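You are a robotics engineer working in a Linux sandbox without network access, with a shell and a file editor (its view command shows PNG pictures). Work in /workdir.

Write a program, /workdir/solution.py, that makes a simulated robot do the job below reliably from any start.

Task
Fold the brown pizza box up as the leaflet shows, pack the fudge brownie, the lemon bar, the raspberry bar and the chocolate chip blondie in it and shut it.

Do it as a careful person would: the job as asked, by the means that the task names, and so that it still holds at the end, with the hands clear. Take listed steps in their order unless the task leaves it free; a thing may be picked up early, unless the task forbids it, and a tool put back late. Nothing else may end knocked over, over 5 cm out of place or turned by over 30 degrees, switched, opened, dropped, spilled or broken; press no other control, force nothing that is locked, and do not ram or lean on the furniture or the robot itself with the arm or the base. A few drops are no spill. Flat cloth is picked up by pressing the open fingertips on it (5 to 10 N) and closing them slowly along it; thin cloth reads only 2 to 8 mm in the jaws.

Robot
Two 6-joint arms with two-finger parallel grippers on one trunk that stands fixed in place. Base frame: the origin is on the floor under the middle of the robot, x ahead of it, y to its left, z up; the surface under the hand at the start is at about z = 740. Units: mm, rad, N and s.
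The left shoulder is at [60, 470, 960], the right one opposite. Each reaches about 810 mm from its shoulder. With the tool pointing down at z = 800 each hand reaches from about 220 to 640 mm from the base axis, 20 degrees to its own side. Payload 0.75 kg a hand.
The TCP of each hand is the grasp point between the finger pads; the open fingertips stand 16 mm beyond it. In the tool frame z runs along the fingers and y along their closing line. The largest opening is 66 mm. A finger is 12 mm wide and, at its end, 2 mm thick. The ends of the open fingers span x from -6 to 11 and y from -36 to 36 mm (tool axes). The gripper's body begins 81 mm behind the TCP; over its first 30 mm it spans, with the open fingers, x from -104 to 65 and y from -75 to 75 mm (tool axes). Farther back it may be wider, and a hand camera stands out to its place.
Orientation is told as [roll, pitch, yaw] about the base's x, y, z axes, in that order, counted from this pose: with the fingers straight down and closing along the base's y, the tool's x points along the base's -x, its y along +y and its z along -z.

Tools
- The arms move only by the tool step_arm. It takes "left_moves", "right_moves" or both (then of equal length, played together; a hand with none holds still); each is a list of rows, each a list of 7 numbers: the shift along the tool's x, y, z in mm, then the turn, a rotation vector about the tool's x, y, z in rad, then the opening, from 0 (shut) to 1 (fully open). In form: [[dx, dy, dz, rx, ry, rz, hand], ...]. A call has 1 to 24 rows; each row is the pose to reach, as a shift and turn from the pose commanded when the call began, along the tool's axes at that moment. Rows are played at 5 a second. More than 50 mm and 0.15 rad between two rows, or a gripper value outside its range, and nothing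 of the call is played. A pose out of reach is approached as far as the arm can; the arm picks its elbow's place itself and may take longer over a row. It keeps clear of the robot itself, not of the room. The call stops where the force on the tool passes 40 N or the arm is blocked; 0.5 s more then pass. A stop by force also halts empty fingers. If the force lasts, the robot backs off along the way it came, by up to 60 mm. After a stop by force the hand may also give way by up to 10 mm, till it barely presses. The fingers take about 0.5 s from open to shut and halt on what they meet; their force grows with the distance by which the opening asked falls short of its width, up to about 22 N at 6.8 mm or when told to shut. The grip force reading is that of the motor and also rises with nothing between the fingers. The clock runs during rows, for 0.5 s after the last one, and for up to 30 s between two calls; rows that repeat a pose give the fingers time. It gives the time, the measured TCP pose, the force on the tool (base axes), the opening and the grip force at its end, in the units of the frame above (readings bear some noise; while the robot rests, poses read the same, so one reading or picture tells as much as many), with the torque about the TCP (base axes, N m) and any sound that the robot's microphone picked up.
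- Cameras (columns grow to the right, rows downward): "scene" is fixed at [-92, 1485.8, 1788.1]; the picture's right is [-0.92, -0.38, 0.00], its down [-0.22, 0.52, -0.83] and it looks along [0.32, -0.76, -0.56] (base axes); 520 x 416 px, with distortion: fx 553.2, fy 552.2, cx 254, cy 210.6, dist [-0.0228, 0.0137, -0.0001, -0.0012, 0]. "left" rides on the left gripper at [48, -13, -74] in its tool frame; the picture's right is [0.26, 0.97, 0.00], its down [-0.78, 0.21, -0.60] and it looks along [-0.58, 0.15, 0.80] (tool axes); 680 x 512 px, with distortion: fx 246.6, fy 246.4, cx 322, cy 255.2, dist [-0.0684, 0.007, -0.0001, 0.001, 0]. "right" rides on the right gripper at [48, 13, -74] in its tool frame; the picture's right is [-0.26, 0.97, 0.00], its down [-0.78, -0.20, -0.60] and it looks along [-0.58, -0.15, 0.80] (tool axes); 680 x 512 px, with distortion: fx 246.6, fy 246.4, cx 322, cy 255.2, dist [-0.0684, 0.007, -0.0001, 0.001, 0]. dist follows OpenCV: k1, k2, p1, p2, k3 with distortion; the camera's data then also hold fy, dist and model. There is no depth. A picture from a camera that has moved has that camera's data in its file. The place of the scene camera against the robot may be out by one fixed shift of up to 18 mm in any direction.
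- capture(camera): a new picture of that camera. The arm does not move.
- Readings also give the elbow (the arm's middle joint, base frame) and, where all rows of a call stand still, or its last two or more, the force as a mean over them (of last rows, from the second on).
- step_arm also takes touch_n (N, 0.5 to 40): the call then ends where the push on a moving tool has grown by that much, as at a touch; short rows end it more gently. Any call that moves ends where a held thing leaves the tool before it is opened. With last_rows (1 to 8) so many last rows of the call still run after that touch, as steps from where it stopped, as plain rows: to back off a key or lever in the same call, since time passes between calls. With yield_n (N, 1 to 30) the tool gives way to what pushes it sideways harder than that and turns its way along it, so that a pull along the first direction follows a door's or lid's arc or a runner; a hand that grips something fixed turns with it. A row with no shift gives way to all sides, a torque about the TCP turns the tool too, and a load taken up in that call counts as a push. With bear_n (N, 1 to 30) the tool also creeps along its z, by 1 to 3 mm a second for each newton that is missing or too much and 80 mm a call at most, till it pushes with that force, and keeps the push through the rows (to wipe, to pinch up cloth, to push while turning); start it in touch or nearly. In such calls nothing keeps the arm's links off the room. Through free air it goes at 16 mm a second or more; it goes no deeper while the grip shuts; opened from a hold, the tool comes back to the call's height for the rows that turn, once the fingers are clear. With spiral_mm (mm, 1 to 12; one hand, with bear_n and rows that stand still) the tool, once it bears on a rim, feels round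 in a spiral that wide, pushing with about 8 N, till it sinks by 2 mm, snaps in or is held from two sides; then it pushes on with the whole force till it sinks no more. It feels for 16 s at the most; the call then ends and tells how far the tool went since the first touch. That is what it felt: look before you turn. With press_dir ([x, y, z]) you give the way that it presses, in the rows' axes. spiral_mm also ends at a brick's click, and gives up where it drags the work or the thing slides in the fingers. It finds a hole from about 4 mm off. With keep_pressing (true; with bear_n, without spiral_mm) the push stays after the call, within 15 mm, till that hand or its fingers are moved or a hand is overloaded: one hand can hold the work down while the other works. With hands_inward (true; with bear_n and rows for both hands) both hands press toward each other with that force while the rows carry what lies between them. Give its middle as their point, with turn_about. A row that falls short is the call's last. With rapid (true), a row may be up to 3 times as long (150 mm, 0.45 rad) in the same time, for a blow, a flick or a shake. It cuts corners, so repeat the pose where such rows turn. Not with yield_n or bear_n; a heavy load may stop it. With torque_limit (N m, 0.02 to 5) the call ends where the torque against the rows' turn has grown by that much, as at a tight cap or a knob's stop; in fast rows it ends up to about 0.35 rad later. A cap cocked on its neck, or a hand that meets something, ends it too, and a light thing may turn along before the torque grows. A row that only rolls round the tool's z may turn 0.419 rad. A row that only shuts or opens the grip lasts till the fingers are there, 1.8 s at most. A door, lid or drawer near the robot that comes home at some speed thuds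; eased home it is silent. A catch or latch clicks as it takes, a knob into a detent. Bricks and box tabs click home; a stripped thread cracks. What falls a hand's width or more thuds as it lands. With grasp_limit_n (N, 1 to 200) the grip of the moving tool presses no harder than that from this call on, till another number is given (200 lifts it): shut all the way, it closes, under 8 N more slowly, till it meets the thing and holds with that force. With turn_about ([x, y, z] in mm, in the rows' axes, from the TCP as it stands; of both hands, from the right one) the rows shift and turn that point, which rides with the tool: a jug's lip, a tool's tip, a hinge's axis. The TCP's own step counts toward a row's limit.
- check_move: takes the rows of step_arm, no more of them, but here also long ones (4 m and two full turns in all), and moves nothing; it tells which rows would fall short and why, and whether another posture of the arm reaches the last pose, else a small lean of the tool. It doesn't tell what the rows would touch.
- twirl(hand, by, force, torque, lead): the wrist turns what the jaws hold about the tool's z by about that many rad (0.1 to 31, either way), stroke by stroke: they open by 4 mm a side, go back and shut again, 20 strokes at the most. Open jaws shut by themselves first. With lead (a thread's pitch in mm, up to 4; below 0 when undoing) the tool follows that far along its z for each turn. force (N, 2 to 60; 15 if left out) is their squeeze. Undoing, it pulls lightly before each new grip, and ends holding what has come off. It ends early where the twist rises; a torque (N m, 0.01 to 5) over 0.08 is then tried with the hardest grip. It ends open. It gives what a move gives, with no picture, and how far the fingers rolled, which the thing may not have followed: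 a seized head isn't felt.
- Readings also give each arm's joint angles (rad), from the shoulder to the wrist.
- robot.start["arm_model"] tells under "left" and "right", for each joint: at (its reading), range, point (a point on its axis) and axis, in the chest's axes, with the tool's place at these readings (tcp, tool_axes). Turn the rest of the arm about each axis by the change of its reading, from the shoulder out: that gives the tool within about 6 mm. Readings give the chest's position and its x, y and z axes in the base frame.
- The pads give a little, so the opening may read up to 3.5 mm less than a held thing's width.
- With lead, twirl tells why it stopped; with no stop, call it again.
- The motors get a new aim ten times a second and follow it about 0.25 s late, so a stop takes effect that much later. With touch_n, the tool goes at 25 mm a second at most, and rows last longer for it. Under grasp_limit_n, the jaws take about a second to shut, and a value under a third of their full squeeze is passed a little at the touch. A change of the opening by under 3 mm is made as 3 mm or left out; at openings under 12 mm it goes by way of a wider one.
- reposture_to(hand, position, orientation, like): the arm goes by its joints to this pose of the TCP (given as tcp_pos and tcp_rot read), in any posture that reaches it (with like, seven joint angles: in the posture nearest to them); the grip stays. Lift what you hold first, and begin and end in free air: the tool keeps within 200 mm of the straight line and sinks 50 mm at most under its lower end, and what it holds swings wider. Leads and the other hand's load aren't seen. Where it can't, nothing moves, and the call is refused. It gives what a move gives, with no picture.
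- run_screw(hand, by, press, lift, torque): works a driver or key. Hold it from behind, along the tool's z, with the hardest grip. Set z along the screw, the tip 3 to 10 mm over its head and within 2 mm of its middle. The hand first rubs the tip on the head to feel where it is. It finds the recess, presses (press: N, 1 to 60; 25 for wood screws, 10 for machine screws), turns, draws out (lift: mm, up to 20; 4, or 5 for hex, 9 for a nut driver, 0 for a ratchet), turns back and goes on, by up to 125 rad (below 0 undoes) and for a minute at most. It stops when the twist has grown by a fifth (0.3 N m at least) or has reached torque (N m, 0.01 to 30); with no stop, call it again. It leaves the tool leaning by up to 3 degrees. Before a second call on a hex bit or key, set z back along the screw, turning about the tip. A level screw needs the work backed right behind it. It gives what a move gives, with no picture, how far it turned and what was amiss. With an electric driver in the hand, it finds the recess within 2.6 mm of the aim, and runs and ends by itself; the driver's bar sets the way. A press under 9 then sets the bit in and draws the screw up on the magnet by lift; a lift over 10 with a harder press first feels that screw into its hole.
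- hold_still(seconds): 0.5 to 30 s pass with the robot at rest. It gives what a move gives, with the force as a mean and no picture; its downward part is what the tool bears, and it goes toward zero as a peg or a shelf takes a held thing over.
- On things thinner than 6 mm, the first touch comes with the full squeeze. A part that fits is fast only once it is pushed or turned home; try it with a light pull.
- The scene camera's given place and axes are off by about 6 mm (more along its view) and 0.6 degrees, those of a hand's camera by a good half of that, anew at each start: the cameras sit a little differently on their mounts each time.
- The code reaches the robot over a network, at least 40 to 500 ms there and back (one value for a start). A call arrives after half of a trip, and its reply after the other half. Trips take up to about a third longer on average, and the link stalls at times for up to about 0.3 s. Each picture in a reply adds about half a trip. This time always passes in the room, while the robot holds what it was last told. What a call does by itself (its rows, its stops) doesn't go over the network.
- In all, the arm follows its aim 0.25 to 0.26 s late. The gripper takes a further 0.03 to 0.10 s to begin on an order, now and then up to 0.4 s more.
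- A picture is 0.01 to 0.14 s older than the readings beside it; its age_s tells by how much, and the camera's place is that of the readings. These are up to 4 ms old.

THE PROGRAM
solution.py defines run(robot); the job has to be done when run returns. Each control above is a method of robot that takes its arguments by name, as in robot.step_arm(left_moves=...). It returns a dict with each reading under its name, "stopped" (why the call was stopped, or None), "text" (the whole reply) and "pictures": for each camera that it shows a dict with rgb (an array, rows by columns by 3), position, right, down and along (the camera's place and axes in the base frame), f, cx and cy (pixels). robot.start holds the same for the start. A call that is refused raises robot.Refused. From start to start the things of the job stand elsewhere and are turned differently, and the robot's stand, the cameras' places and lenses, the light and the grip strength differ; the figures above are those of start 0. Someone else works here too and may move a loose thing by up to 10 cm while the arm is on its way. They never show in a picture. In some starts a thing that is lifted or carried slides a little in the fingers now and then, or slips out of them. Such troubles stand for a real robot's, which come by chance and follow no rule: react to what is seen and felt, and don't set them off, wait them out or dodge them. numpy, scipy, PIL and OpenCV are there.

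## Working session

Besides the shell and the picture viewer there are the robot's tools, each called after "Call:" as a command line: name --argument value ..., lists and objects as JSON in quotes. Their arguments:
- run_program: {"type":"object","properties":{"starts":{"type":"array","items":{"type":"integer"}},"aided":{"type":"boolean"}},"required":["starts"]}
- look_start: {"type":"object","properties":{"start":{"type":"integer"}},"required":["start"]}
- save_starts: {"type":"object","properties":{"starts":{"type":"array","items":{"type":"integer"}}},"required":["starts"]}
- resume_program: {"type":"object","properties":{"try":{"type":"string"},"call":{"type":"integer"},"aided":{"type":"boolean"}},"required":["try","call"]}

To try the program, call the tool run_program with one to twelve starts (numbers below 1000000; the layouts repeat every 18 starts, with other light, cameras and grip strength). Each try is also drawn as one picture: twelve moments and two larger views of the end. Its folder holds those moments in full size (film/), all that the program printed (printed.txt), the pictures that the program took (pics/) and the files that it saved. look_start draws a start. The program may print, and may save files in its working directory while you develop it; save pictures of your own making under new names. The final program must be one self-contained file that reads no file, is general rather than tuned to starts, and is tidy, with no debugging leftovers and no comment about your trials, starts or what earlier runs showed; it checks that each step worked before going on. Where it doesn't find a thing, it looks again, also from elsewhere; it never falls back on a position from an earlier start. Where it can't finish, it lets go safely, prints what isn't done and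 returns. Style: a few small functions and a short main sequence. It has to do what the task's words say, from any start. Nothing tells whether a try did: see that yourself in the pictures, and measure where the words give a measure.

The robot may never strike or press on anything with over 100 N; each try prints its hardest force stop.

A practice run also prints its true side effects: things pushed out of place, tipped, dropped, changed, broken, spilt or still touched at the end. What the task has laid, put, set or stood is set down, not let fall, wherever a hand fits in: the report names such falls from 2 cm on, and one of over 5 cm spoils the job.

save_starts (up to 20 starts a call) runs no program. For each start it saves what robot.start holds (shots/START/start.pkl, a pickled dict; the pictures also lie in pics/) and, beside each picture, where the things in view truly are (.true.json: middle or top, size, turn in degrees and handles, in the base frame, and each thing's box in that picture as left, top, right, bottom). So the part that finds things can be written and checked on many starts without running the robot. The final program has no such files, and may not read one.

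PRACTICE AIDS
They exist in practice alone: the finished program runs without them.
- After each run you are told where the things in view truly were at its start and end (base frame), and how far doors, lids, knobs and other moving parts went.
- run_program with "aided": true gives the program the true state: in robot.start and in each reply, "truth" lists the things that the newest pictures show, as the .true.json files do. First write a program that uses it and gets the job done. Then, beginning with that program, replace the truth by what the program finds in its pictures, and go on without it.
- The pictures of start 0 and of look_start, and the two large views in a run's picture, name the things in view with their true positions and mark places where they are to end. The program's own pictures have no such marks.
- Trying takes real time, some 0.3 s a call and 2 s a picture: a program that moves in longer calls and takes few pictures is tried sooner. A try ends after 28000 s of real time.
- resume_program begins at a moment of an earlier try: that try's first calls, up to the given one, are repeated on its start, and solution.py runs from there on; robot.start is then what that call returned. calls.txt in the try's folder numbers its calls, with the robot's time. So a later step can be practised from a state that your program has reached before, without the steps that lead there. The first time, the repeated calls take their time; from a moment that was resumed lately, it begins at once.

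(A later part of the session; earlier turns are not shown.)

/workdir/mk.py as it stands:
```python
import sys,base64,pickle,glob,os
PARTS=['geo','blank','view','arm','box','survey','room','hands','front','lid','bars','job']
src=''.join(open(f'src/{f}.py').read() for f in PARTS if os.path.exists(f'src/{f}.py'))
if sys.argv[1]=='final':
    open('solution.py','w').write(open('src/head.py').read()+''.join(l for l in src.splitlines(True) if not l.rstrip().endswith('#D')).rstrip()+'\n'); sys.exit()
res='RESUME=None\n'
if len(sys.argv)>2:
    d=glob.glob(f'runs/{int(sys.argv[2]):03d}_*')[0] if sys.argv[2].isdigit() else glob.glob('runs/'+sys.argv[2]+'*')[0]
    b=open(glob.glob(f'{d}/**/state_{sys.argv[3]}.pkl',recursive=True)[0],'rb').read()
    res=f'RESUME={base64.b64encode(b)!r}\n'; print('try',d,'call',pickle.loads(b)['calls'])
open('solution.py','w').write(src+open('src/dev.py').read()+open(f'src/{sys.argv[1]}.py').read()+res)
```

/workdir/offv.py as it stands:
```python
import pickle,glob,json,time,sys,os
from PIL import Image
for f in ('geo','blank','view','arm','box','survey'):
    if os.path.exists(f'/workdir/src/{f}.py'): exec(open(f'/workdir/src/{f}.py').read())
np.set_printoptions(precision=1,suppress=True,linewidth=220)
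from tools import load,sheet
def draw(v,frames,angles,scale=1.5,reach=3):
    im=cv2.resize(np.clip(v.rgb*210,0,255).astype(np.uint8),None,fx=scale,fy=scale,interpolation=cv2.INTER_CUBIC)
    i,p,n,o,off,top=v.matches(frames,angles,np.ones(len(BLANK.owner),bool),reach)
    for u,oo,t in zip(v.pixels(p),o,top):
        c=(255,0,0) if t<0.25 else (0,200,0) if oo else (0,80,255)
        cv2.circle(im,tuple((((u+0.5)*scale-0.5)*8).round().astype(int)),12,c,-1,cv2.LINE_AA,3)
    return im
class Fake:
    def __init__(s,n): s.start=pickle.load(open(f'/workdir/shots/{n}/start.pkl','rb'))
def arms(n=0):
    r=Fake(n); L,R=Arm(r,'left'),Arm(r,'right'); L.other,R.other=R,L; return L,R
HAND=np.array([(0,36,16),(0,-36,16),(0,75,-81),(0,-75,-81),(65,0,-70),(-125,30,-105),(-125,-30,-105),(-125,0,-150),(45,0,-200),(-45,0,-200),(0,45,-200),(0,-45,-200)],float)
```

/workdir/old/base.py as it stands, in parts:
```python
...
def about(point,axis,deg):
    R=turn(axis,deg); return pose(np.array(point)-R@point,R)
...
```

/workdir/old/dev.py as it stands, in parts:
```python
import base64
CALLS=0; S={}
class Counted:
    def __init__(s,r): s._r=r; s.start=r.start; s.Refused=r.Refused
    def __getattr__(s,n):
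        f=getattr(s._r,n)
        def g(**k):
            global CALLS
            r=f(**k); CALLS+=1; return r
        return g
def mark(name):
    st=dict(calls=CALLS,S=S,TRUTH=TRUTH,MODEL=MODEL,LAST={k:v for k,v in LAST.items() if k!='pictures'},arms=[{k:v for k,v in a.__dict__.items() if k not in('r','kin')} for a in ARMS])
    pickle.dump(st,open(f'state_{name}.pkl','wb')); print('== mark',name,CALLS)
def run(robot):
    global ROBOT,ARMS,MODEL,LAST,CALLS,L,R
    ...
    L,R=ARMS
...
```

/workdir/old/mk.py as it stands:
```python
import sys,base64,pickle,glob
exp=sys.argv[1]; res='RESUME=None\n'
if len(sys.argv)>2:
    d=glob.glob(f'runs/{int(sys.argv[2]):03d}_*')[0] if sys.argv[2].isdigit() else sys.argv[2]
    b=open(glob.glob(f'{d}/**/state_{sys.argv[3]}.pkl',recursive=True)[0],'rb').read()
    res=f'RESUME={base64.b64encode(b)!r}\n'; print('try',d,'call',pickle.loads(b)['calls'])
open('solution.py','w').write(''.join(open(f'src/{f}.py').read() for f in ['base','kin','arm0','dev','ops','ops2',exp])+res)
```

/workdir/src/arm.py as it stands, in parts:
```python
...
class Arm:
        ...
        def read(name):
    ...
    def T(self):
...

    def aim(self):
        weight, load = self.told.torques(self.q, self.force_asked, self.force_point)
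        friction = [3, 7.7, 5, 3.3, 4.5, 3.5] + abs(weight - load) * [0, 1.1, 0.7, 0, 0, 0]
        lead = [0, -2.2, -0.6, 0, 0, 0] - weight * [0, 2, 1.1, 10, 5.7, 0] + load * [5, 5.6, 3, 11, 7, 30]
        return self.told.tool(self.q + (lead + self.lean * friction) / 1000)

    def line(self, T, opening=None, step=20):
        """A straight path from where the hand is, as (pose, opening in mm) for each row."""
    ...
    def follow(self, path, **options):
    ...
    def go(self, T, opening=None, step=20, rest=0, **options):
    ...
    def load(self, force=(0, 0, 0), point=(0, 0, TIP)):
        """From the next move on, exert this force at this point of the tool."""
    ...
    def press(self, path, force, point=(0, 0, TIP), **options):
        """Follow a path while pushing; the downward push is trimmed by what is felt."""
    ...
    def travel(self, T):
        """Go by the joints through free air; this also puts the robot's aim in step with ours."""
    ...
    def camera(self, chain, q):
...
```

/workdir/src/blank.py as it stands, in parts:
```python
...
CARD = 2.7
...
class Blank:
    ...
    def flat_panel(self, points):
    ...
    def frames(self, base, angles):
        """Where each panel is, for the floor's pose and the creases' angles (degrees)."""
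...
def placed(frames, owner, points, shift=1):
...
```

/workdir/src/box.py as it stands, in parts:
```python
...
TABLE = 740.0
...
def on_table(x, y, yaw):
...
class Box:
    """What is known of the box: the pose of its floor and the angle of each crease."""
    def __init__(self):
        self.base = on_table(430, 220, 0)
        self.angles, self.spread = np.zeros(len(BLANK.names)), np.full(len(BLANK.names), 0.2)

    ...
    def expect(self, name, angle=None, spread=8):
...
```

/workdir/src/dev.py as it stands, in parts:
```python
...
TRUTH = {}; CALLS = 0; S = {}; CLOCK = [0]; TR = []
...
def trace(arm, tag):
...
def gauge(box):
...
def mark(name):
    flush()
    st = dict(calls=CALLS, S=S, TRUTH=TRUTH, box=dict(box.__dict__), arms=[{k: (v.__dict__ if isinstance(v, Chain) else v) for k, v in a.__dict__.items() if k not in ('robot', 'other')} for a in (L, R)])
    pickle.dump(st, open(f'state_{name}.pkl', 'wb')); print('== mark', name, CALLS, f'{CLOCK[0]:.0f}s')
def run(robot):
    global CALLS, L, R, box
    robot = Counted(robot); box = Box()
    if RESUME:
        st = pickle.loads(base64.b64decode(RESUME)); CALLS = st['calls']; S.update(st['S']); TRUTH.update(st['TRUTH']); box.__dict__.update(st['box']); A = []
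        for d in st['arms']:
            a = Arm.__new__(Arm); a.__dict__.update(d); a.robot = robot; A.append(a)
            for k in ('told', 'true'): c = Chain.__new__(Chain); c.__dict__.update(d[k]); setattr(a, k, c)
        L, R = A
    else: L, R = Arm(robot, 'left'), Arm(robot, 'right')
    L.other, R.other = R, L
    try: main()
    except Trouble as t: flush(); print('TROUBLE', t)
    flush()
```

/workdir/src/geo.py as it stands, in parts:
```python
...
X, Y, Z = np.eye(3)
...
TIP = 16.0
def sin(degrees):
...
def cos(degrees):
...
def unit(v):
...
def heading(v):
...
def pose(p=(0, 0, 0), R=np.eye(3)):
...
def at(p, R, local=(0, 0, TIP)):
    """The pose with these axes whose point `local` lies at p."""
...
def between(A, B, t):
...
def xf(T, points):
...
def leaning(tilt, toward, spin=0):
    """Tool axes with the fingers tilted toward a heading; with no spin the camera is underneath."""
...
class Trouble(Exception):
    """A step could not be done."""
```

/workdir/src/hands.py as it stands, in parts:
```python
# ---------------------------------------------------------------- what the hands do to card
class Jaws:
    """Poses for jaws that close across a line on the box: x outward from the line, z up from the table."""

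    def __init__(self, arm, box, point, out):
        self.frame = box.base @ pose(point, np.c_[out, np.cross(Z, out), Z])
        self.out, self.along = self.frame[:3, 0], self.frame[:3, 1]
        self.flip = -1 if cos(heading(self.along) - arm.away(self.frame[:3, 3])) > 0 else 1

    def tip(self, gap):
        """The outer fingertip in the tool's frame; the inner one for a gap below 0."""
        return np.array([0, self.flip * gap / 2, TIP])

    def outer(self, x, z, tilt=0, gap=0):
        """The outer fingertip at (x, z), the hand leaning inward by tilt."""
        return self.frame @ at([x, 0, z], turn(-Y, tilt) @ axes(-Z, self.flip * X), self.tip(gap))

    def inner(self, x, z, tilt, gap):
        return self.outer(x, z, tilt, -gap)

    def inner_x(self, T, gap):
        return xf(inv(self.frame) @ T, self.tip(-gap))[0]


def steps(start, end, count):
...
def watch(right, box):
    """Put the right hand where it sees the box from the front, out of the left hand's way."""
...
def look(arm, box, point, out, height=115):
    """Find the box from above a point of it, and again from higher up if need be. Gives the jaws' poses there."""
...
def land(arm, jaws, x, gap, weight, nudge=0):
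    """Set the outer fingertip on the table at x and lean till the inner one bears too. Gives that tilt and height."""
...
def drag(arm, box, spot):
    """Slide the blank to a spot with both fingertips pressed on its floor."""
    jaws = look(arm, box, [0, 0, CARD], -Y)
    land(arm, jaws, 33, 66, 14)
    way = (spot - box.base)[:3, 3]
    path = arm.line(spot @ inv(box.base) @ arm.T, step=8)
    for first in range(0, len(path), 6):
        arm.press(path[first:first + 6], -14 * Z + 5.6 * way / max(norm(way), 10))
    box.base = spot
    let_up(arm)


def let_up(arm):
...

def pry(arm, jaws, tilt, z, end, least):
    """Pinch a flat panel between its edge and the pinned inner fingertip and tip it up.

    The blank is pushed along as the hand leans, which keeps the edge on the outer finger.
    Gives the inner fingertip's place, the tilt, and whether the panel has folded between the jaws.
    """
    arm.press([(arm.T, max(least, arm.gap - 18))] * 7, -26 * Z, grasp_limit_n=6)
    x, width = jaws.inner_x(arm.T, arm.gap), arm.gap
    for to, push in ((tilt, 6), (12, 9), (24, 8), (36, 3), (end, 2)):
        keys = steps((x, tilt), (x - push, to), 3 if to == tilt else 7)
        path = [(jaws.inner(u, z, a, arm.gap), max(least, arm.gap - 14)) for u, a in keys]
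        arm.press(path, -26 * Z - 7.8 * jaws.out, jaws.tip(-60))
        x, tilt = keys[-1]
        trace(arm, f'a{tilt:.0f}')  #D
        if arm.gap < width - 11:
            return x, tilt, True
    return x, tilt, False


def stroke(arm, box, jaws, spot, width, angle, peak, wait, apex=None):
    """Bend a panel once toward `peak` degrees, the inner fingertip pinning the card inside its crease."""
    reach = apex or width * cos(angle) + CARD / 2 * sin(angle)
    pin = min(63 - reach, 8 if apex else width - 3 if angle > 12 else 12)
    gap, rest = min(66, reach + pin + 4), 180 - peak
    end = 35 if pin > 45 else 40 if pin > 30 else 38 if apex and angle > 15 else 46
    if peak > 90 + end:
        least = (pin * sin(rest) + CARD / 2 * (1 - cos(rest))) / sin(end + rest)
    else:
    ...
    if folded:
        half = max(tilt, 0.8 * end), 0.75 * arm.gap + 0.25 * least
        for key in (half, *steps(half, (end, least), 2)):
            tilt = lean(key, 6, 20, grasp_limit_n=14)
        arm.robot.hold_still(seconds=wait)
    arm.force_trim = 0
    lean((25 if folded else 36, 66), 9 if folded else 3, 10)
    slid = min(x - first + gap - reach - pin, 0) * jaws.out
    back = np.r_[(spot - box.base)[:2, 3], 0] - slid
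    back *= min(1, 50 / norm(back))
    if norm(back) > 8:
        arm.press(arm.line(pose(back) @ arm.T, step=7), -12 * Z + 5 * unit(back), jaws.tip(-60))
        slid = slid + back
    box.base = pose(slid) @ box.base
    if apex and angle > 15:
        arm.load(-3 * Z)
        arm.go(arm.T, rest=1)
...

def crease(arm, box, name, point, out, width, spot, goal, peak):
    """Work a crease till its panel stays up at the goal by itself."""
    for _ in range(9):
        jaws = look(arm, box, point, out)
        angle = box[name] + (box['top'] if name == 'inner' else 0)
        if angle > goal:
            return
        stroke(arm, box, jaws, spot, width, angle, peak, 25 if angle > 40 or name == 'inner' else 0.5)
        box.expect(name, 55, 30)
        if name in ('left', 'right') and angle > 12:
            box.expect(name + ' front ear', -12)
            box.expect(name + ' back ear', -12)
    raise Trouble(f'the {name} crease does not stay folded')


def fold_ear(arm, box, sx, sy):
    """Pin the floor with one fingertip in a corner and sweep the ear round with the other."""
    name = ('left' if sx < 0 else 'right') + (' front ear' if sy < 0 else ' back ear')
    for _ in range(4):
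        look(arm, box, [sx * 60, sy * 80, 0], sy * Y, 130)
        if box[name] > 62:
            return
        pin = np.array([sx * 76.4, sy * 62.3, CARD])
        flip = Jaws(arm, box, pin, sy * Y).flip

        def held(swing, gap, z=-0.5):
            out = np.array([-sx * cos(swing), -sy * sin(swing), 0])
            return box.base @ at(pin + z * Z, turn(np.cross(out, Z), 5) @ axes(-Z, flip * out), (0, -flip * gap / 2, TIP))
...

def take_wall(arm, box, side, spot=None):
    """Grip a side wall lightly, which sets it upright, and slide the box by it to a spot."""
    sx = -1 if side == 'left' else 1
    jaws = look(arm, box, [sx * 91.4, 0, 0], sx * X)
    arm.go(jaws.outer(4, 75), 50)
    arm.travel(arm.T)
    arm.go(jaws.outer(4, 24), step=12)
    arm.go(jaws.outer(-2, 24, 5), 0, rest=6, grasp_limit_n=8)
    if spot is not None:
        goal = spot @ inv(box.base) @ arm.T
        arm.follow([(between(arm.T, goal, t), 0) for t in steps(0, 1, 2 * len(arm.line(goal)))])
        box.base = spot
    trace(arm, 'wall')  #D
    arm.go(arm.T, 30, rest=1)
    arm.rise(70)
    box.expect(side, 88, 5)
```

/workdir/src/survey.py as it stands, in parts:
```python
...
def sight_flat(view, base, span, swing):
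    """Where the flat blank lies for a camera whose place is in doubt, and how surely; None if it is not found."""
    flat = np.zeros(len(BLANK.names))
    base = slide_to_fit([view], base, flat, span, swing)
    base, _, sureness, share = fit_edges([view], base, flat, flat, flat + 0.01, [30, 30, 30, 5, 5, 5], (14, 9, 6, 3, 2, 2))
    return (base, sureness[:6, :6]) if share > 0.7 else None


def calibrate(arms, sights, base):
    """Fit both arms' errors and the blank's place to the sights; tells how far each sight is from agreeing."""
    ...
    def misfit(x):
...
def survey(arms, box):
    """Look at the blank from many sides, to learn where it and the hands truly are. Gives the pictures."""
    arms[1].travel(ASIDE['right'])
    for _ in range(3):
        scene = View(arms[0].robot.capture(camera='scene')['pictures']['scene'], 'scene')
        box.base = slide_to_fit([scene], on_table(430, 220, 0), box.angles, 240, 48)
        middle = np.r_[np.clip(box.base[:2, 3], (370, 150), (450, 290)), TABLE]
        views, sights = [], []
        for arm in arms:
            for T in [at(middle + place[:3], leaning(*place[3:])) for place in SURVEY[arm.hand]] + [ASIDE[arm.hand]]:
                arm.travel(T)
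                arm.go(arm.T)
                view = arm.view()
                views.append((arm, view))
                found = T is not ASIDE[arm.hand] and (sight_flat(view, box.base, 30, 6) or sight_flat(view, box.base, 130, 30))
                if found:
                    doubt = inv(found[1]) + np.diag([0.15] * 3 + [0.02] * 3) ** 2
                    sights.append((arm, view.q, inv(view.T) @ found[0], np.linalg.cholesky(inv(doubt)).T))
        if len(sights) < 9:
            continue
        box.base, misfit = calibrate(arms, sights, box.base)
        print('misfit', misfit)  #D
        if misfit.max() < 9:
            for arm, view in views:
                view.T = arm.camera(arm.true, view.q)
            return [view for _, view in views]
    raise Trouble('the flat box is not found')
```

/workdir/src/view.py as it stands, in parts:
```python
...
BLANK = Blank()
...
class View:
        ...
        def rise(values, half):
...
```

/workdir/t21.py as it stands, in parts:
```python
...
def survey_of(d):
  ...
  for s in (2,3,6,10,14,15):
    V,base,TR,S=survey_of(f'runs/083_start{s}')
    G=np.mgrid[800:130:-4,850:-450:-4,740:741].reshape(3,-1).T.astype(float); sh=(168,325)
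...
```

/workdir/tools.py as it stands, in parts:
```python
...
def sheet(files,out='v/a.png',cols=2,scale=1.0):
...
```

View /workdir/v/a.png

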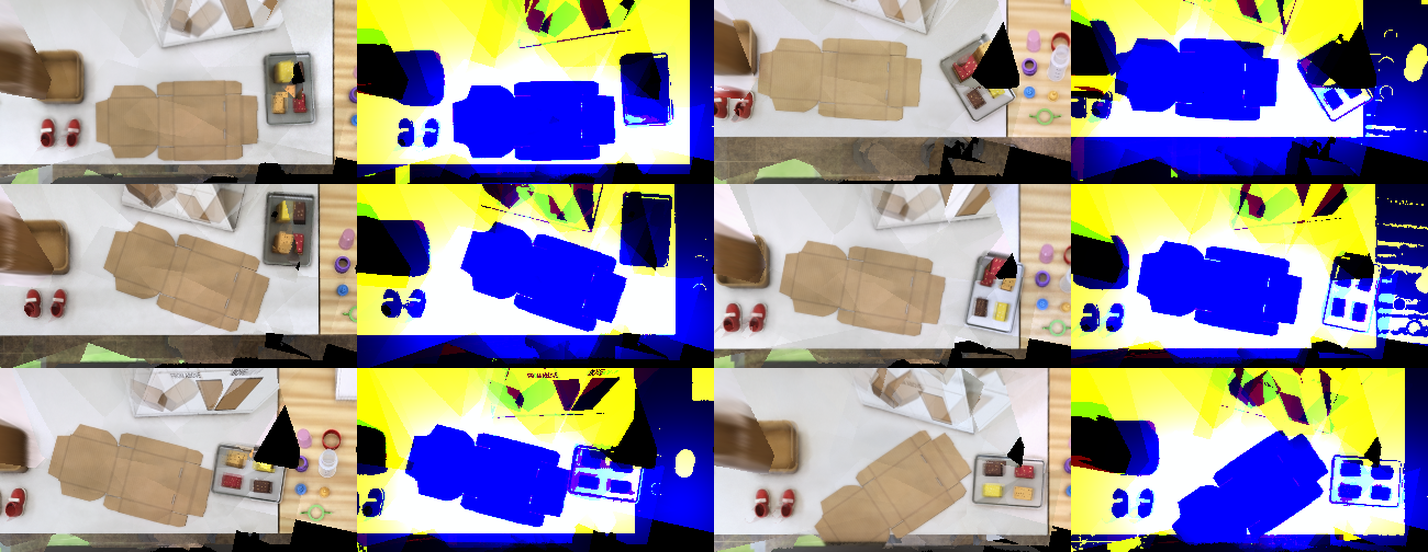

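```bash
cd /workdir && cat > src/room.py <<'E'
# ---------------------------------------------------------------- room to work in
def from_above(views, points):
    """The colours of points (rows, columns, 3), mostly from the pictures that look straight down on them."""
    total, colour = 1e-9, 0
    for view in views:
        pixels, rays = view.pixels(points), unit(points - view.T[:3, 3])
        weight = (rays[..., 2:] ** 4) * ((view.read(view.clear, pixels) > 0.99) & (rays @ view.T[:3, 2] > 0.3))[..., None]
        total = total + weight
        colour = colour + weight * np.stack([view.read(view.rgb[..., k], pixels) for k in range(3)], -1)
    return (colour / total).astype(np.float32)


def square(size):
    return np.ones((size, size), np.uint8)


class Room:
    """The table's front edge, and how far each place is from the things that stand about."""

    CELLS = np.mgrid[100:800:4, -500:900:4, TABLE:TABLE + 1].T[0].swapaxes(0, 1)

    def __init__(self, views, box):
        colour = from_above(views, self.CELLS)
        green = colour[..., 1]
        bare = (colour.min(2) > 0.8 * colour.max(2)) & (green > 0.72)
        bare &= green > 0.9 * cv2.morphologyEx(green, cv2.MORPH_CLOSE, square(5))
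        card = BLANK.flat_panel(xf(inv(box.base), self.CELLS).reshape(-1, 3)).reshape(bare.shape) >= 0
        card = cv2.dilate(card.astype(np.uint8), square(5)) > 0
        x = self.CELLS[..., 0]
        self.edge = x[np.argmax((bare & ~card).sum(1) > 0.25 * (~card).sum(1)), 0]
        taken = (~bare & ~card & (x > self.edge + 16) | (x < 150)).astype(np.uint8)
        _, label, stats, _ = cv2.connectedComponentsWithStats(taken)
        taken = cv2.morphologyEx(taken * (stats[label, cv2.CC_STAT_AREA] > 8), cv2.MORPH_CLOSE, square(9))
        self.gaps = 4 * (cv2.distanceTransform(1 - taken, cv2.DIST_L2, 5) - cv2.distanceTransform(taken, cv2.DIST_L2, 5))

    def clearance(self, points):
        cells = (points[..., :2] - self.CELLS[0, 0, :2]) / 4
        return map_coordinates(self.gaps, [cells[..., 0], cells[..., 1]], order=1, mode='nearest')

    def bother(self, box, spots, touches, shove):
        """How badly the box would lie at each spot, for touches (arm, tip, pointing) that shove it along."""
        def spread(points, shift=1):
            return np.einsum('sij,nj->sni', spots[:, :3, :3], points) + shift * spots[:, None, :3, 3]

        card = placed(BLANK.frames(np.eye(4), box.angles), BLANK.owner, BLANK.point)[BLANK.crease < 0][::3]
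        total = (14 - self.clearance(spread(np.r_[card, card + shove])).min(1)).clip(0) ** 2 / 64
        for arm, tip, pointing in touches:
            tips = spread([tip])[:, 0]
            total += arm.strain(tips, spread([pointing], 0)[:, 0])
            if tip[2] < 1:
                total += (np.maximum(16 - self.clearance(tips), self.edge + 20 - tips[:, 0]).clip(0) / 5) ** 2
        return total

    def best_spot(self, box, touches, shove, turning):
        """The best spot near the box for these touches, and how much bother it has and saves."""
        yaws = np.arange(-30, 21, 5) if turning else []
        spots = np.array([box.base] + [on_table(x, y, yaw) for x in range(320, 541, 10) for y in range(60, 341, 10)
                                       for yaw in [box.yaw, *yaws]])
        corners = [(0, -200, 0, 1), (0, 350, 0, 1)]
        bother = self.bother(box, spots, touches, shove)
        bother += norm((spots - box.base) @ np.transpose(corners), axis=1).mean(1) / 150
        return spots[bother.argmin()], bother.min(), bother[0] - bother.min()


E
python - <<'E'
s=open('/workdir/src/arm.py').read()
s=s.replace('''    def aim(self):
''','''    def strain(self, tips, pointing):
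        """How awkward it is to have the fingertips there: too far out, too near in, or the wrist too straight."""
        wrist = tips - 216 * pointing - self.true.point[1]
        out = norm(wrist[:, :2], axis=1)
        slope = np.arctan2(wrist[:, 2], out) - np.arccos(np.minimum(norm(wrist, axis=1) / 606, 1))
        forearm = np.c_[wrist[:, :2] * (np.cos(slope) / out)[:, None], np.sin(slope)]
        bend = np.degrees(np.arccos(np.clip((forearm * pointing).sum(1), -1, 1)))
        far = np.hypot(out - 302, wrist[:, 2] - 47) - 268
        near = np.maximum(310 - norm((tips - self.true.point[1])[:, :2], axis=1), 280 - tips[:, 0])
        return (np.array([far / 8, near / 10, (26 - bend) / 5]).clip(0) ** 2).sum(0)

    def aim(self):
''')
open('/workdir/src/arm.py','w').write(s)
s=open('/workdir/offv.py').read()
s=s.replace("('geo','blank','view','arm','box','survey')","('geo','blank','view','arm','box','survey','room','hands','front','lid','bars')")
open('/workdir/offv.py','w').write(s)
E
cat > t22.py <<'E'
from t21 import *
L,R=arms(0)
def cr(point,out,w):
    point=np.array(point,float)
    return [(L,point+(w+4)*out,-Z),(L,point-20*out+3*Z,sin(46)*out-cos(46)*Z)],-28*out
def pt(t,h): return leaning(t,h)[:,2]
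ims=[]
for s in (2,3,6,10,14,15):
    V,base,TR,S=survey_of(f'runs/083_start{s}'); box=Box(); box.base=base
    t=time.time(); room=Room(V[:13],box); line=f'{s} edge {room.edge:.0f} t{time.time()-t:.1f}\n'
    im=np.stack([(room.gaps>0)*200]*3,-1).astype(np.uint8).repeat(2,0).repeat(2,1)
    def step(tag,touch,shove=0*X,turning=True,col=None,**ang):
        global line
        spot,b,g=room.best_spot(box,touch,shove,turning)
        if g>1.5: box.base=spot
        line+=f' {tag}{"*" if g>1.5 else ""}({box.base[0,3]:.0f},{box.base[1,3]:.0f},{box.yaw:.0f}) {b if g>1.5 else b+g:.1f};'
        if col:
            P=placed(BLANK.frames(box.base,box.angles),BLANK.owner,BLANK.point)[BLANK.crease<0]
            for p in P: cv2.circle(im,(int((p[1]+500)/2),int((p[0]-100)/2)),1,col,-1)
        for k,v in ang.items(): box.angles[BLANK.names.index(k.replace('_',' '))]=v
    c={sx:room.best_spot(box,*cr([sx*91.4,0,0],sx*X,53),False)[1] for sx in (-1,1)}; sx=min(c,key=c.get); N={-1:'left',1:'right'}
    step(N[sx],*cr([sx*91.4,0,0],sx*X,53),False,col=(255,0,0),**{N[sx]:88})
    step(N[-sx],*cr([-sx*91.4,0,0],-sx*X,53),**{N[-sx]:88})
    step('ears',[(L,(a*76,b*80,3),-Z) for a in(-1,1) for b in(-1,1)],left_front_ear=80,right_front_ear=80,left_back_ear=80,right_back_ear=80)
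    step('inner',*cr([0,-156.3,0],-Y,52),col=(0,160,0),inner=86)
    step('front',*cr([0,-96.5,0],-Y,60),front=50)
    step('lock',[(L,(52,-96,10),-Z),(L,(-60,10,3),-Z),(R,(-65,-80,45),pt(65,52))],col=(0,0,255),front=90,top=90,inner=90)
    step('rw',*cr([85.6,250,0],X,45),right_wing=90)
    step('lw',*cr([-85.6,250,0],-X,45),left_wing=90,col=(255,0,255))
    step('flap',*cr([0,331.8,0],Y,46),flap=58)
    step('lid',[(R,(-91,-15,45),pt(64,42)),(L,(-85,240,20),-Z),(R,(0,-101,40),pt(58,90)),(R,(0,-80,90),pt(62,90))],col=(0,200,200))
    print(line); ims.append(im[::-1,::-1].copy())
sheet(ims,cols=2,scale=0.9)
E
python t22.py
```

```text
2 edge 204 t0.6
 right(361,124,1) 0.0; left*(430,140,15) 0.5; ears*(390,160,10) 0.3; inner*(390,140,-30) 1.3; front(390,140,-30) 0.1; lock(390,140,-30) 0.1; rw*(360,150,-25) 0.3; lw*(360,150,-30) 0.2; flap(360,150,-30) 0.0; lid*(390,120,-20) 0.3;
3 edge 304 t0.4
 left*(490,300,-4) 0.2; right*(450,300,0) 0.3; ears(450,300,0) 0.0; inner*(450,280,0) 0.1; front(450,280,0) 0.0; lock*(410,260,-5) 0.3; rw(410,260,-5) 0.0; lw*(430,260,-15) 0.3; flap(430,260,-15) 0.0; lid*(450,170,-5) 0.7;
6 edge 252 t0.6
 left*(420,180,-18) 0.6; right*(390,200,-15) 0.3; ears(390,200,-15) 0.0; inner*(380,190,-15) 0.1; front(380,190,-15) 0.0; lock(380,190,-15) 0.0; rw(380,190,-15) 0.0; lw*(410,190,-20) 0.3; flap(410,190,-20) 0.0; lid*(410,140,-15) 0.4;
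10 edge 200 t0.4
 right(411,229,-10) 0.0; left*(430,230,-10) 0.1; ears(430,230,-10) 0.0; inner(430,230,-10) 1.3; front(430,230,-10) 1.3; lock(430,230,-10) 0.0; rw(430,230,-10) 0.0; lw*(440,230,-15) 0.2; flap(440,230,-15) 0.0; lid*(460,170,-5) 0.5;
14 edge 200 t0.4
 right(392,294,-14) 0.5; left*(470,300,0) 0.5; ears(470,300,0) 0.0; inner(470,300,0) 0.0; front(470,300,0) 0.0; lock*(410,260,-5) 0.5; rw(410,260,-5) 0.0; lw*(430,260,-15) 0.3; flap(430,260,-15) 0.0; lid*(450,190,0) 0.7;
15 edge 168 t0.4
 left*(430,190,34) 5.6; right*(400,160,15) 0.6; ears(400,160,15) 0.1; inner*(400,140,-30) 1.6; front(400,140,-30) 0.1; lock(400,140,-30) 0.0; rw*(370,140,-20) 0.3; lw*(380,130,-25) 0.2; flap(380,130,-25) 0.0; lid*(390,120,-20) 0.2;
```

View /workdir/v/a.png

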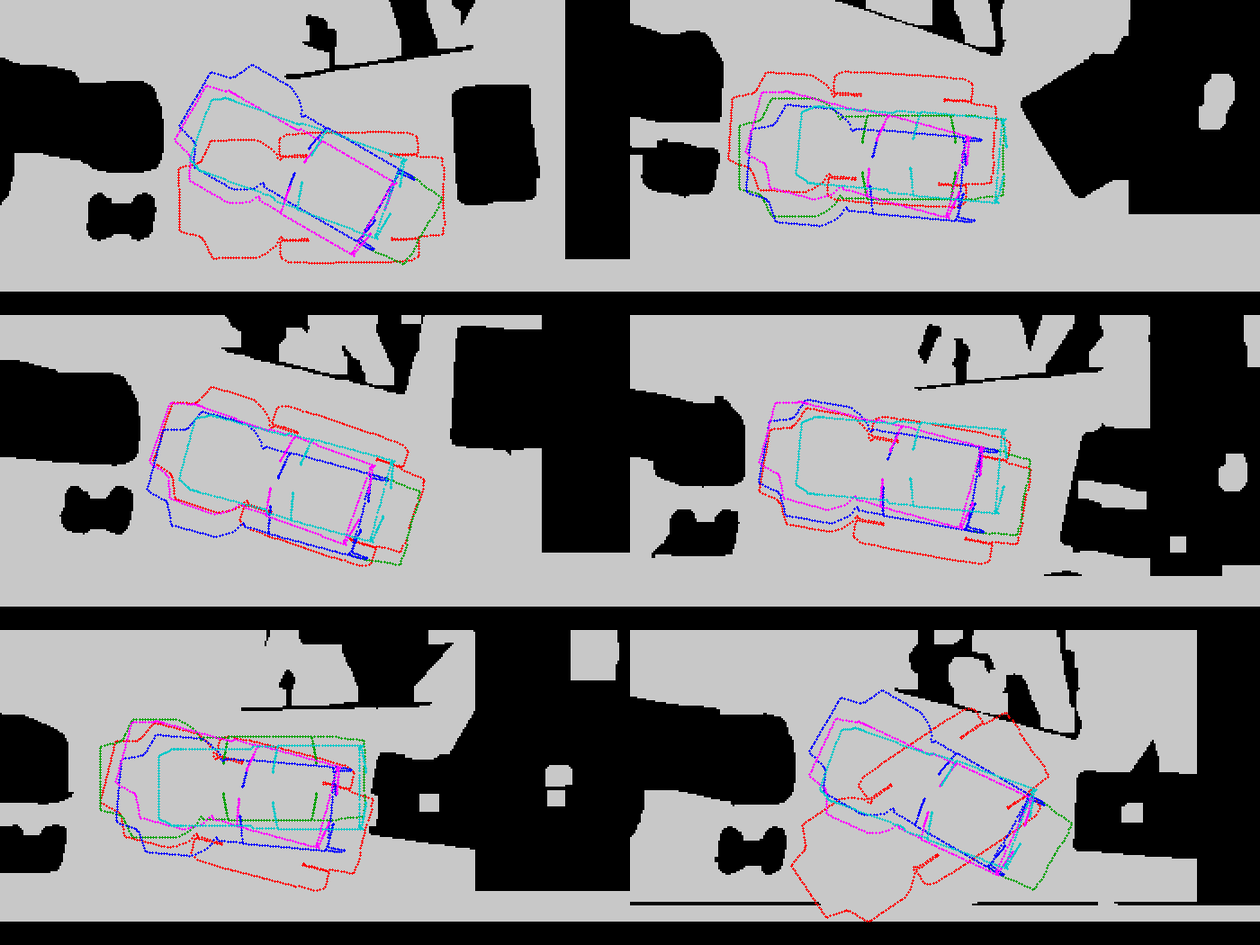

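```bash
cd /workdir && python - <<'E'
s=open('src/room.py').read()
s=s.replace("""        self.edge = x[np.argmax((bare & ~card).sum(1) > 0.25 * (~card).sum(1)), 0]
        taken = (~bare & ~card & (x > self.edge + 16) | (x < 150)).astype(np.uint8)
""","""        ahead = ~card & (abs(self.CELLS[..., 1] - 200) < 400)
        self.edge = x[np.argmax((bare & ahead).sum(1) > 0.7 * ahead.sum(1)), 0]
        taken = (~bare & ~card & (x > self.edge + 24)).astype(np.uint8)
""")
s=s.replace("""        self.gaps =""","""        taken |= np.maximum.accumulate(taken * (x > 500)) | (x < 130)
        self.gaps =""")
s=s.replace("np.maximum(16 - self.clearance(tips), self.edge + 20","np.maximum(22 - self.clearance(tips), self.edge + 20")
open('src/room.py','w').write(s)

s=open('src/survey.py').read()
s=s.replace("""        if len(sights) < 9:
            continue
        box.base, misfit = calibrate(arms, sights, box.base)
        print('misfit', misfit)  #D
        if misfit.max() < 9:
            for arm, view in views:
                view.T = arm.camera(arm.true, view.q)
            return [view for _, view in views]
""","""        while len(sights) >= 9:
            box.base, misfit = calibrate(arms, sights, box.base)
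            print('misfit', misfit)  #D
            if misfit.max() < 8:
                for arm, view in views:
                    view.T = arm.camera(arm.true, view.q)
                return [view for _, view in views]
            del sights[misfit.argmax()]
""").replace("if share > 0.7 else","if share > 0.62 else")
open('src/survey.py','w').write(s)

s=open('src/box.py').read()
s=s.replace("""        self.base = on_table(430, 220, 0)
""","""        self.base = self.spot = on_table(430, 220, 0)
        self.room = None
""")
open('src/box.py','w').write(s)

s=open('src/hands.py').read()
s=s.replace("class Jaws:","SIDES = {-1: 'left', 1: 'right'}\n\n\nclass Jaws:")
i=s.index('def take_wall'); s=s[:i]
s=s.replace("""    jaws = look(arm, box, [0, 0, CARD], -Y)
    land(arm, jaws, 33, 66, 14)
    way = (spot - box.base)[:3, 3]
    path = arm.line(spot @ inv(box.base) @ arm.T, step=8)
    for first in range(0, len(path), 6):
        arm.press(path[first:first + 6], -14 * Z + 5.6 * way / max(norm(way), 10))
    box.base = spot
    let_up(arm)
""","""    jaws = look(arm, box, [0, 35, CARD], -Y)
    land(arm, jaws, 33, 66, 14)
    way = np.r_[(spot - box.base)[:2, 3], 0]
    path = arm.line(pose(way + 6 * unit(way)) @ arm.T, step=8)
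    for first in range(0, len(path), 6):
        arm.press(path[first:first + 6], -14 * Z + 5.6 * unit(way))
    box.base = pose(way) @ box.base
    let_up(arm)
""")
s=s.replace("def pry(",'''def take_wall(arm, box, sx, spot=None):
    """Grip a side wall, which sets it upright, and slide the box by it to a spot."""
    jaws = look(arm, box, [sx * 91.4, 35, 0], sx * X)
    arm.go(jaws.outer(4, 75), 50)
    arm.travel(arm.T)
    arm.go(jaws.outer(4, 24), step=12)
    arm.go(jaws.outer(-2, 24, 5), 0, rest=6, grasp_limit_n=8)
    if spot is not None:
        arm.go(arm.T, rest=2, grasp_limit_n=16)
        goal = spot @ inv(box.base) @ arm.T
        arm.follow([(between(arm.T, goal, t), 0) for t in steps(0, 1, 2 * len(arm.line(goal)))])
        box.base = spot
    trace(arm, 'wall')  #D
    arm.go(arm.T, 30, rest=1)
    arm.rise(70)
    box.expect(SIDES[sx], 88, 5)


def plan_move(arm, box, touches, shove):
    """Where to slide the box for these touches: (bother left, bother saved, spot, wall to take it by or 0)."""
    plans = []
    for sx in [sx for sx, side in SIDES.items() if box[side] > 65] or [0]:
        grip = (arm, (sx * 91.4, 35, 24), -Z)
        spot, left, saved = box.room.best_spot(box, touches + [grip], shove, sx != 0)
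        plans.append((left + arm.strain(box.point(*grip[1])[None], -Z[None])[0], saved, spot, sx))
    return min(plans, key=lambda plan: plan[0])


def make_room(arm, box, touches, shove=0 * X):
    """Slide the box to where these touches are in easy reach and nothing is in the way."""
    for _ in range(4):
        left, saved, spot, sx = plan_move(arm, box, touches, shove)
        print(f'   plan {left:.1f} {saved:.1f}', spot[:2, 3], round(heading(spot[:3, 0])), sx)  #D
        if saved < 1.5:
            break
        take_wall(arm, box, sx, spot) if sx else drag(arm, box, spot)
        look(arm, box, [sx * 91.4, 35, 0], sx * X if sx else -Y)
    box.spot = box.base


def pry(''')
s=s.replace("def stroke(arm, box, jaws, spot, width,","def stroke(arm, box, jaws, width,").replace("back = np.r_[(spot - box.base)","back = np.r_[(box.spot - box.base)")
i=s.index('def crease('); j=s.index('def fold_ear')
s=s[:i]+'''def crease_needs(arm, point, out, width):
    """The touches of a stroke, and how it shoves the box along."""
    return [(arm, point + (width + 4) * out, -Z), (arm, point - 20 * out + CARD * Z, sin(46) * out - cos(46) * Z)], -28 * out


def crease(arm, box, name, width, goal, peak):
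    """Work a crease till its panel stays up at the goal by itself."""
    k = BLANK.names.index(name)
    point, out = np.r_[BLANK.outlines[k][:2].mean(0), 0], np.cross(Z, BLANK.axis[k])
    for tries in range(12):
        if not tries or norm((box.base - box.spot)[:3, 3]) > 40:
            make_room(arm, box, *crease_needs(arm, point, out, width))
        jaws = look(arm, box, point, out)
        angle = box[name] + (box['top'] if name == 'inner' else 0)
        if angle > goal:
            return
        if norm((box.base - box.spot)[:3, 3]) > 40:
            continue
        apex = 53.2 * cos(angle) + max(0, 6.6 * cos(angle + box['top'])) + CARD / 2 if name == 'front' else None
        wait = 0.5 if name == 'flap' or angle < 40 and peak > 150 else 25
        stroke(arm, box, jaws, width, angle, peak, wait, apex)
        box.expect(name, 55, 30)
        for other in {'front': ['inner', *SIDES.values()], 'inner': ['front']}.get(name, []):
            box.expect(other)
        if name in SIDES.values() and angle > 12:
            box.expect(name + ' front ear', -12)
            box.expect(name + ' back ear', -12)
    raise Trouble(f'the {name} crease does not stay folded')


def fold_sides(arm, box):
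    """Fold up both side walls, first the one that is easier to get at."""
    def bother(sx):
        return plan_move(arm, box, *crease_needs(arm, sx * 91.4 * X, sx * X, 53))[0]

    for sx in sorted(SIDES, key=bother):
        crease(arm, box, SIDES[sx], 53, 84, 162)


'''+s[j:]
s=s.replace("""    name = ('left' if sx < 0 else 'right') + (' front ear' if sy < 0 else ' back ear')
    for _ in range(4):
""","""    name = SIDES[sx] + (' front ear' if sy < 0 else ' back ear')
    for _ in range(4):
        make_room(arm, box, [(arm, (sx * 76, sy * 62, CARD), -Z), (arm, (sx * 110, sy * 120, CARD), -Z)])
""")
open('src/hands.py','w').write(s)

s=open('src/dev.py').read()
s=s.replace("box=dict(box.__dict__)","box={**box.__dict__, 'room': box.room and box.room.__dict__}")
s=s.replace("box.__dict__.update(st['box']); A = []","box.__dict__.update(st['box']); A = []\n        if box.room: d = box.room; box.room = Room.__new__(Room); box.room.__dict__.update(d)")
open('src/dev.py','w').write(s)
E
cat > src/front.py <<'E'
# ---------------------------------------------------------------- the front wall
def prod(box, y, z, tilt, corner=11):
    """The shut right fingers at the front wall's left end; `corner` is 11 for their tip's lower one, -6 for the upper."""
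    return box.base @ at([-65, y, z], leaning(tilt, 45), (corner, 0, TIP))


def pin_floor(arm, box, point):
    """Hold the box down with the shut fingers on its floor."""
    jaws = look(arm, box, point, -Y, 130)
    arm.go(jaws.outer(0, 70), 0)
    arm.travel(arm.T)
    arm.go(jaws.outer(0, 8), step=14)
    arm.go(jaws.outer(0, 0), step=4)
    for _ in range(2):
        arm.press([(arm.T, 0)] * 2, -16 * Z)


def bear_on_wall(right, box, weight):
    """Press the front wall's top down and a little inward; tells whether the tabs clicked."""
    push = -weight * Z + 0.25 * weight * box.base[:3, 1]
    return 'click' in right.press([(prod(box, -80, 57, 68), 0)] * 3, push, (15, 0, 0))['text']


def raise_front(left, right, box):
    """Push the front wall upright with the right hand, climb over its top and hold it there."""
    pin_floor(left, box, [-40, 25, CARD])
    right.go(right.T, 0)
    right.travel(prod(box, -190, 120, 56, -6))
    arc = [prod(box, -96.5 - 48 * cos(a) - 2.7 * sin(a), 1.35 + 48 * sin(a) - 2.7 * cos(a), 56, -6)
           for a in np.linspace(box['front'] - 4, 91, 14)]
    right.go(pose(-15 * box.base[:3, 1]) @ arc[0], step=14)
    right.follow([(T, 0) for T in arc])
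    trace(right, 'up')  #D
    right.robot.hold_still(seconds=15)
    for y, z, tilt in ((-103.5, 47, 62), (-99, 62.5, 66), (-92, 63.5, 68), (-80, 63, 68)):
        right.go(prod(box, y, z, tilt), step=3)
        trace(right, f'y{y}')  #D
    for weight in (8, 16, 23, 29, 32):
        bear_on_wall(right, box, weight)
        trace(right, f'N{weight}')  #D
    let_up(left)
    for name, angle in (('front', 90), ('top', 15), ('inner', 85)):
        box.expect(name, angle, 12)


def roll_in(left, right, box):
    """Turn the inner wall down with the left hand while the right one presses its tabs into their slots."""
    jaws = look(left, box, [52, -96.5, 0], -Y)
    left.go(jaws.outer(4, 85, 0, 50), 50)
    left.travel(left.T)
    keys = [(4, 85, 50), (4, 62, 50), (3, 50, 48), (3, 40, 43), (2.5, 30, 37), (2, 20, 24), (2, 15, 16)]
    keys += [(2, 15, gap) for gap in (13, 10, 7, 13, 10, 7)]
    for k, (start, end) in enumerate(zip(keys, keys[1:])):
        left.load(-2 * Z, jaws.tip(-40))
        reply = left.follow([(jaws.outer(x, z, 0, gap), gap) for x, z, gap in steps(start, end, 5)], grasp_limit_n=14)
        trace(left, f'z{end[1]}')  #D
        if 'click' in reply['text'] or bear_on_wall(right, box, 32 if k < 9 else 36):
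            break
        trace(right, 'R')  #D
    right.load()
    right.go(prod(box, -81, 80, 68), step=4)
    right.go(prod(box, -190, 130, 62))
    left.load()
    left.go(left.T, 66, rest=2)
    left.rise(100)


def lock_front(left, right, box):
    """Stand the front wall up and roll the inner wall over till its tabs hold."""
    for _ in range(4):
        make_room(left, box, [(left, (52, -96, 15), -Z), (left, (-40, 25, CARD), -Z),
                              (right, (-65, -135, 36), leaning(56, 45)[:, 2]), (right, (-65, -80, 40), leaning(68, 45)[:, 2])])
        for sx in SIDES:
            take_wall(left, box, sx)
        mark('square')  #D
        raise_front(left, right, box)
        mark('raised')  #D
        roll_in(left, right, box)
        watch(right, box)
        for name, angle in (('front', 80), ('top', 70), ('inner', 90)):
            box.expect(name, angle, 30)
        look(left, box, [0, -96.5, 0], -Y, 130)
        if box['front'] > 82 and box['top'] + box['inner'] > 160:
            return
        raise Trouble('once')  #D
    raise Trouble('the front wall does not lock')


E
cat > src/e1.py <<'E'
def main():
    views=survey((L,R),box); gauge(box); box.room=Room(views,box); pickle.dump([(v.camera,v.T) for v in views]+[box.base,TRUTH,S],open('survey.pkl','wb'))
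    watch(R,box); mark('s')
    fold_sides(L,box); mark('sides')
    for sy in (-1,1):
        for sx in SIDES: fold_ear(L,box,sx,sy)
    mark('ears')
    crease(L,box,'inner',52.3,84,146); mark('inner')
    crease(L,box,'front',60,46,94); mark('front')
    lock_front(L,R,box); mark('lock')
E
python t22.py | tail -12; python -c "
from offv import *
for n in ('left','right','inner','front','flap','left wing','right wing'):
    k=BLANK.names.index(n); print(n,BLANK.outlines[k][:2].mean(0),np.cross(Z,BLANK.axis[k]))"; python mk.py e1
```

```text
2 edge 204 t0.5
 right(361,124,1) 0.0; left*(430,140,15) 0.5; ears*(390,160,10) 0.3; inner*(390,140,-30) 1.3; front(390,140,-30) 0.1; lock(390,140,-30) 0.1; rw*(360,150,-25) 0.3; lw*(360,150,-30) 0.2; flap(360,150,-30) 0.0; lid*(390,120,-20) 0.3;
3 edge 304 t0.4
 left*(490,300,-4) 0.2; right*(450,300,0) 0.3; ears(450,300,0) 0.0; inner*(450,280,0) 0.1; front(450,280,0) 0.0; lock*(410,260,-5) 0.3; rw(410,260,-5) 0.0; lw*(430,260,-15) 0.3; flap(430,260,-15) 0.0; lid*(450,170,-5) 0.7;
6 edge 252 t0.5
 left*(420,180,-18) 0.6; right*(390,200,-15) 0.3; ears(390,200,-15) 0.0; inner*(380,190,-15) 0.1; front(380,190,-15) 0.0; lock(380,190,-15) 0.0; rw(380,190,-15) 0.0; lw*(410,190,-20) 0.3; flap(410,190,-20) 0.0; lid*(410,140,-15) 0.4;
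10 edge 204 t0.5
 right(411,229,-10) 0.0; left*(430,230,-10) 0.1; ears(430,230,-10) 0.0; inner(430,230,-10) 1.3; front(430,230,-10) 1.3; lock(430,230,-10) 0.0; rw(430,230,-10) 0.0; lw*(440,230,-15) 0.2; flap(440,230,-15) 0.0; lid*(460,170,-5) 0.5;
14 edge 200 t0.6
 right(392,294,-14) 0.5; left*(470,300,0) 0.5; ears(470,300,0) 0.0; inner(470,300,0) 0.1; front(470,300,0) 0.0; lock*(410,260,-5) 0.5; rw(410,260,-5) 0.0; lw*(430,260,-15) 0.3; flap(430,260,-15) 0.0; lid*(450,190,0) 0.7;
15 edge 196 t0.5
 left*(400,200,34) 7.1; right*(400,160,20) 0.5; ears(400,160,20) 0.0; inner*(400,140,-30) 2.1; front(400,140,-30) 0.5; lock(400,140,-30) 0.0; rw*(370,140,-20) 0.3; lw*(380,130,-25) 0.2; flap(380,130,-25) 0.0; lid*(390,120,-20) 0.2;
left [-91.4   0. ] [-1.  0.  0.]
right [91.4  0. ] [ 1.  0. -0.]
inner [   0.  -156.3] [ 0. -1.  0.]
front [  0.  -96.5] [ 0. -1.  0.]
flap [  0.  331.8] [0. 1. 0.]
left wing [-85.6 241.6] [-1.  0.  0.]
right wing [ 85.6 241.6] [ 1.  0. -0.]
```

```bash
cd /workdir && sed -i 's/ | (x < 130)$//' src/room.py && python t22.py | tail -1 | cut -c1-120; python mk.py e1
```

```text
 right*(380,160,34) 0.2; left*(420,140,5) 2.2; ears*(380,150,5) 0.3; inner*(400,140,-30) 1.6; front(400,140,-30) 0.5; lo
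```

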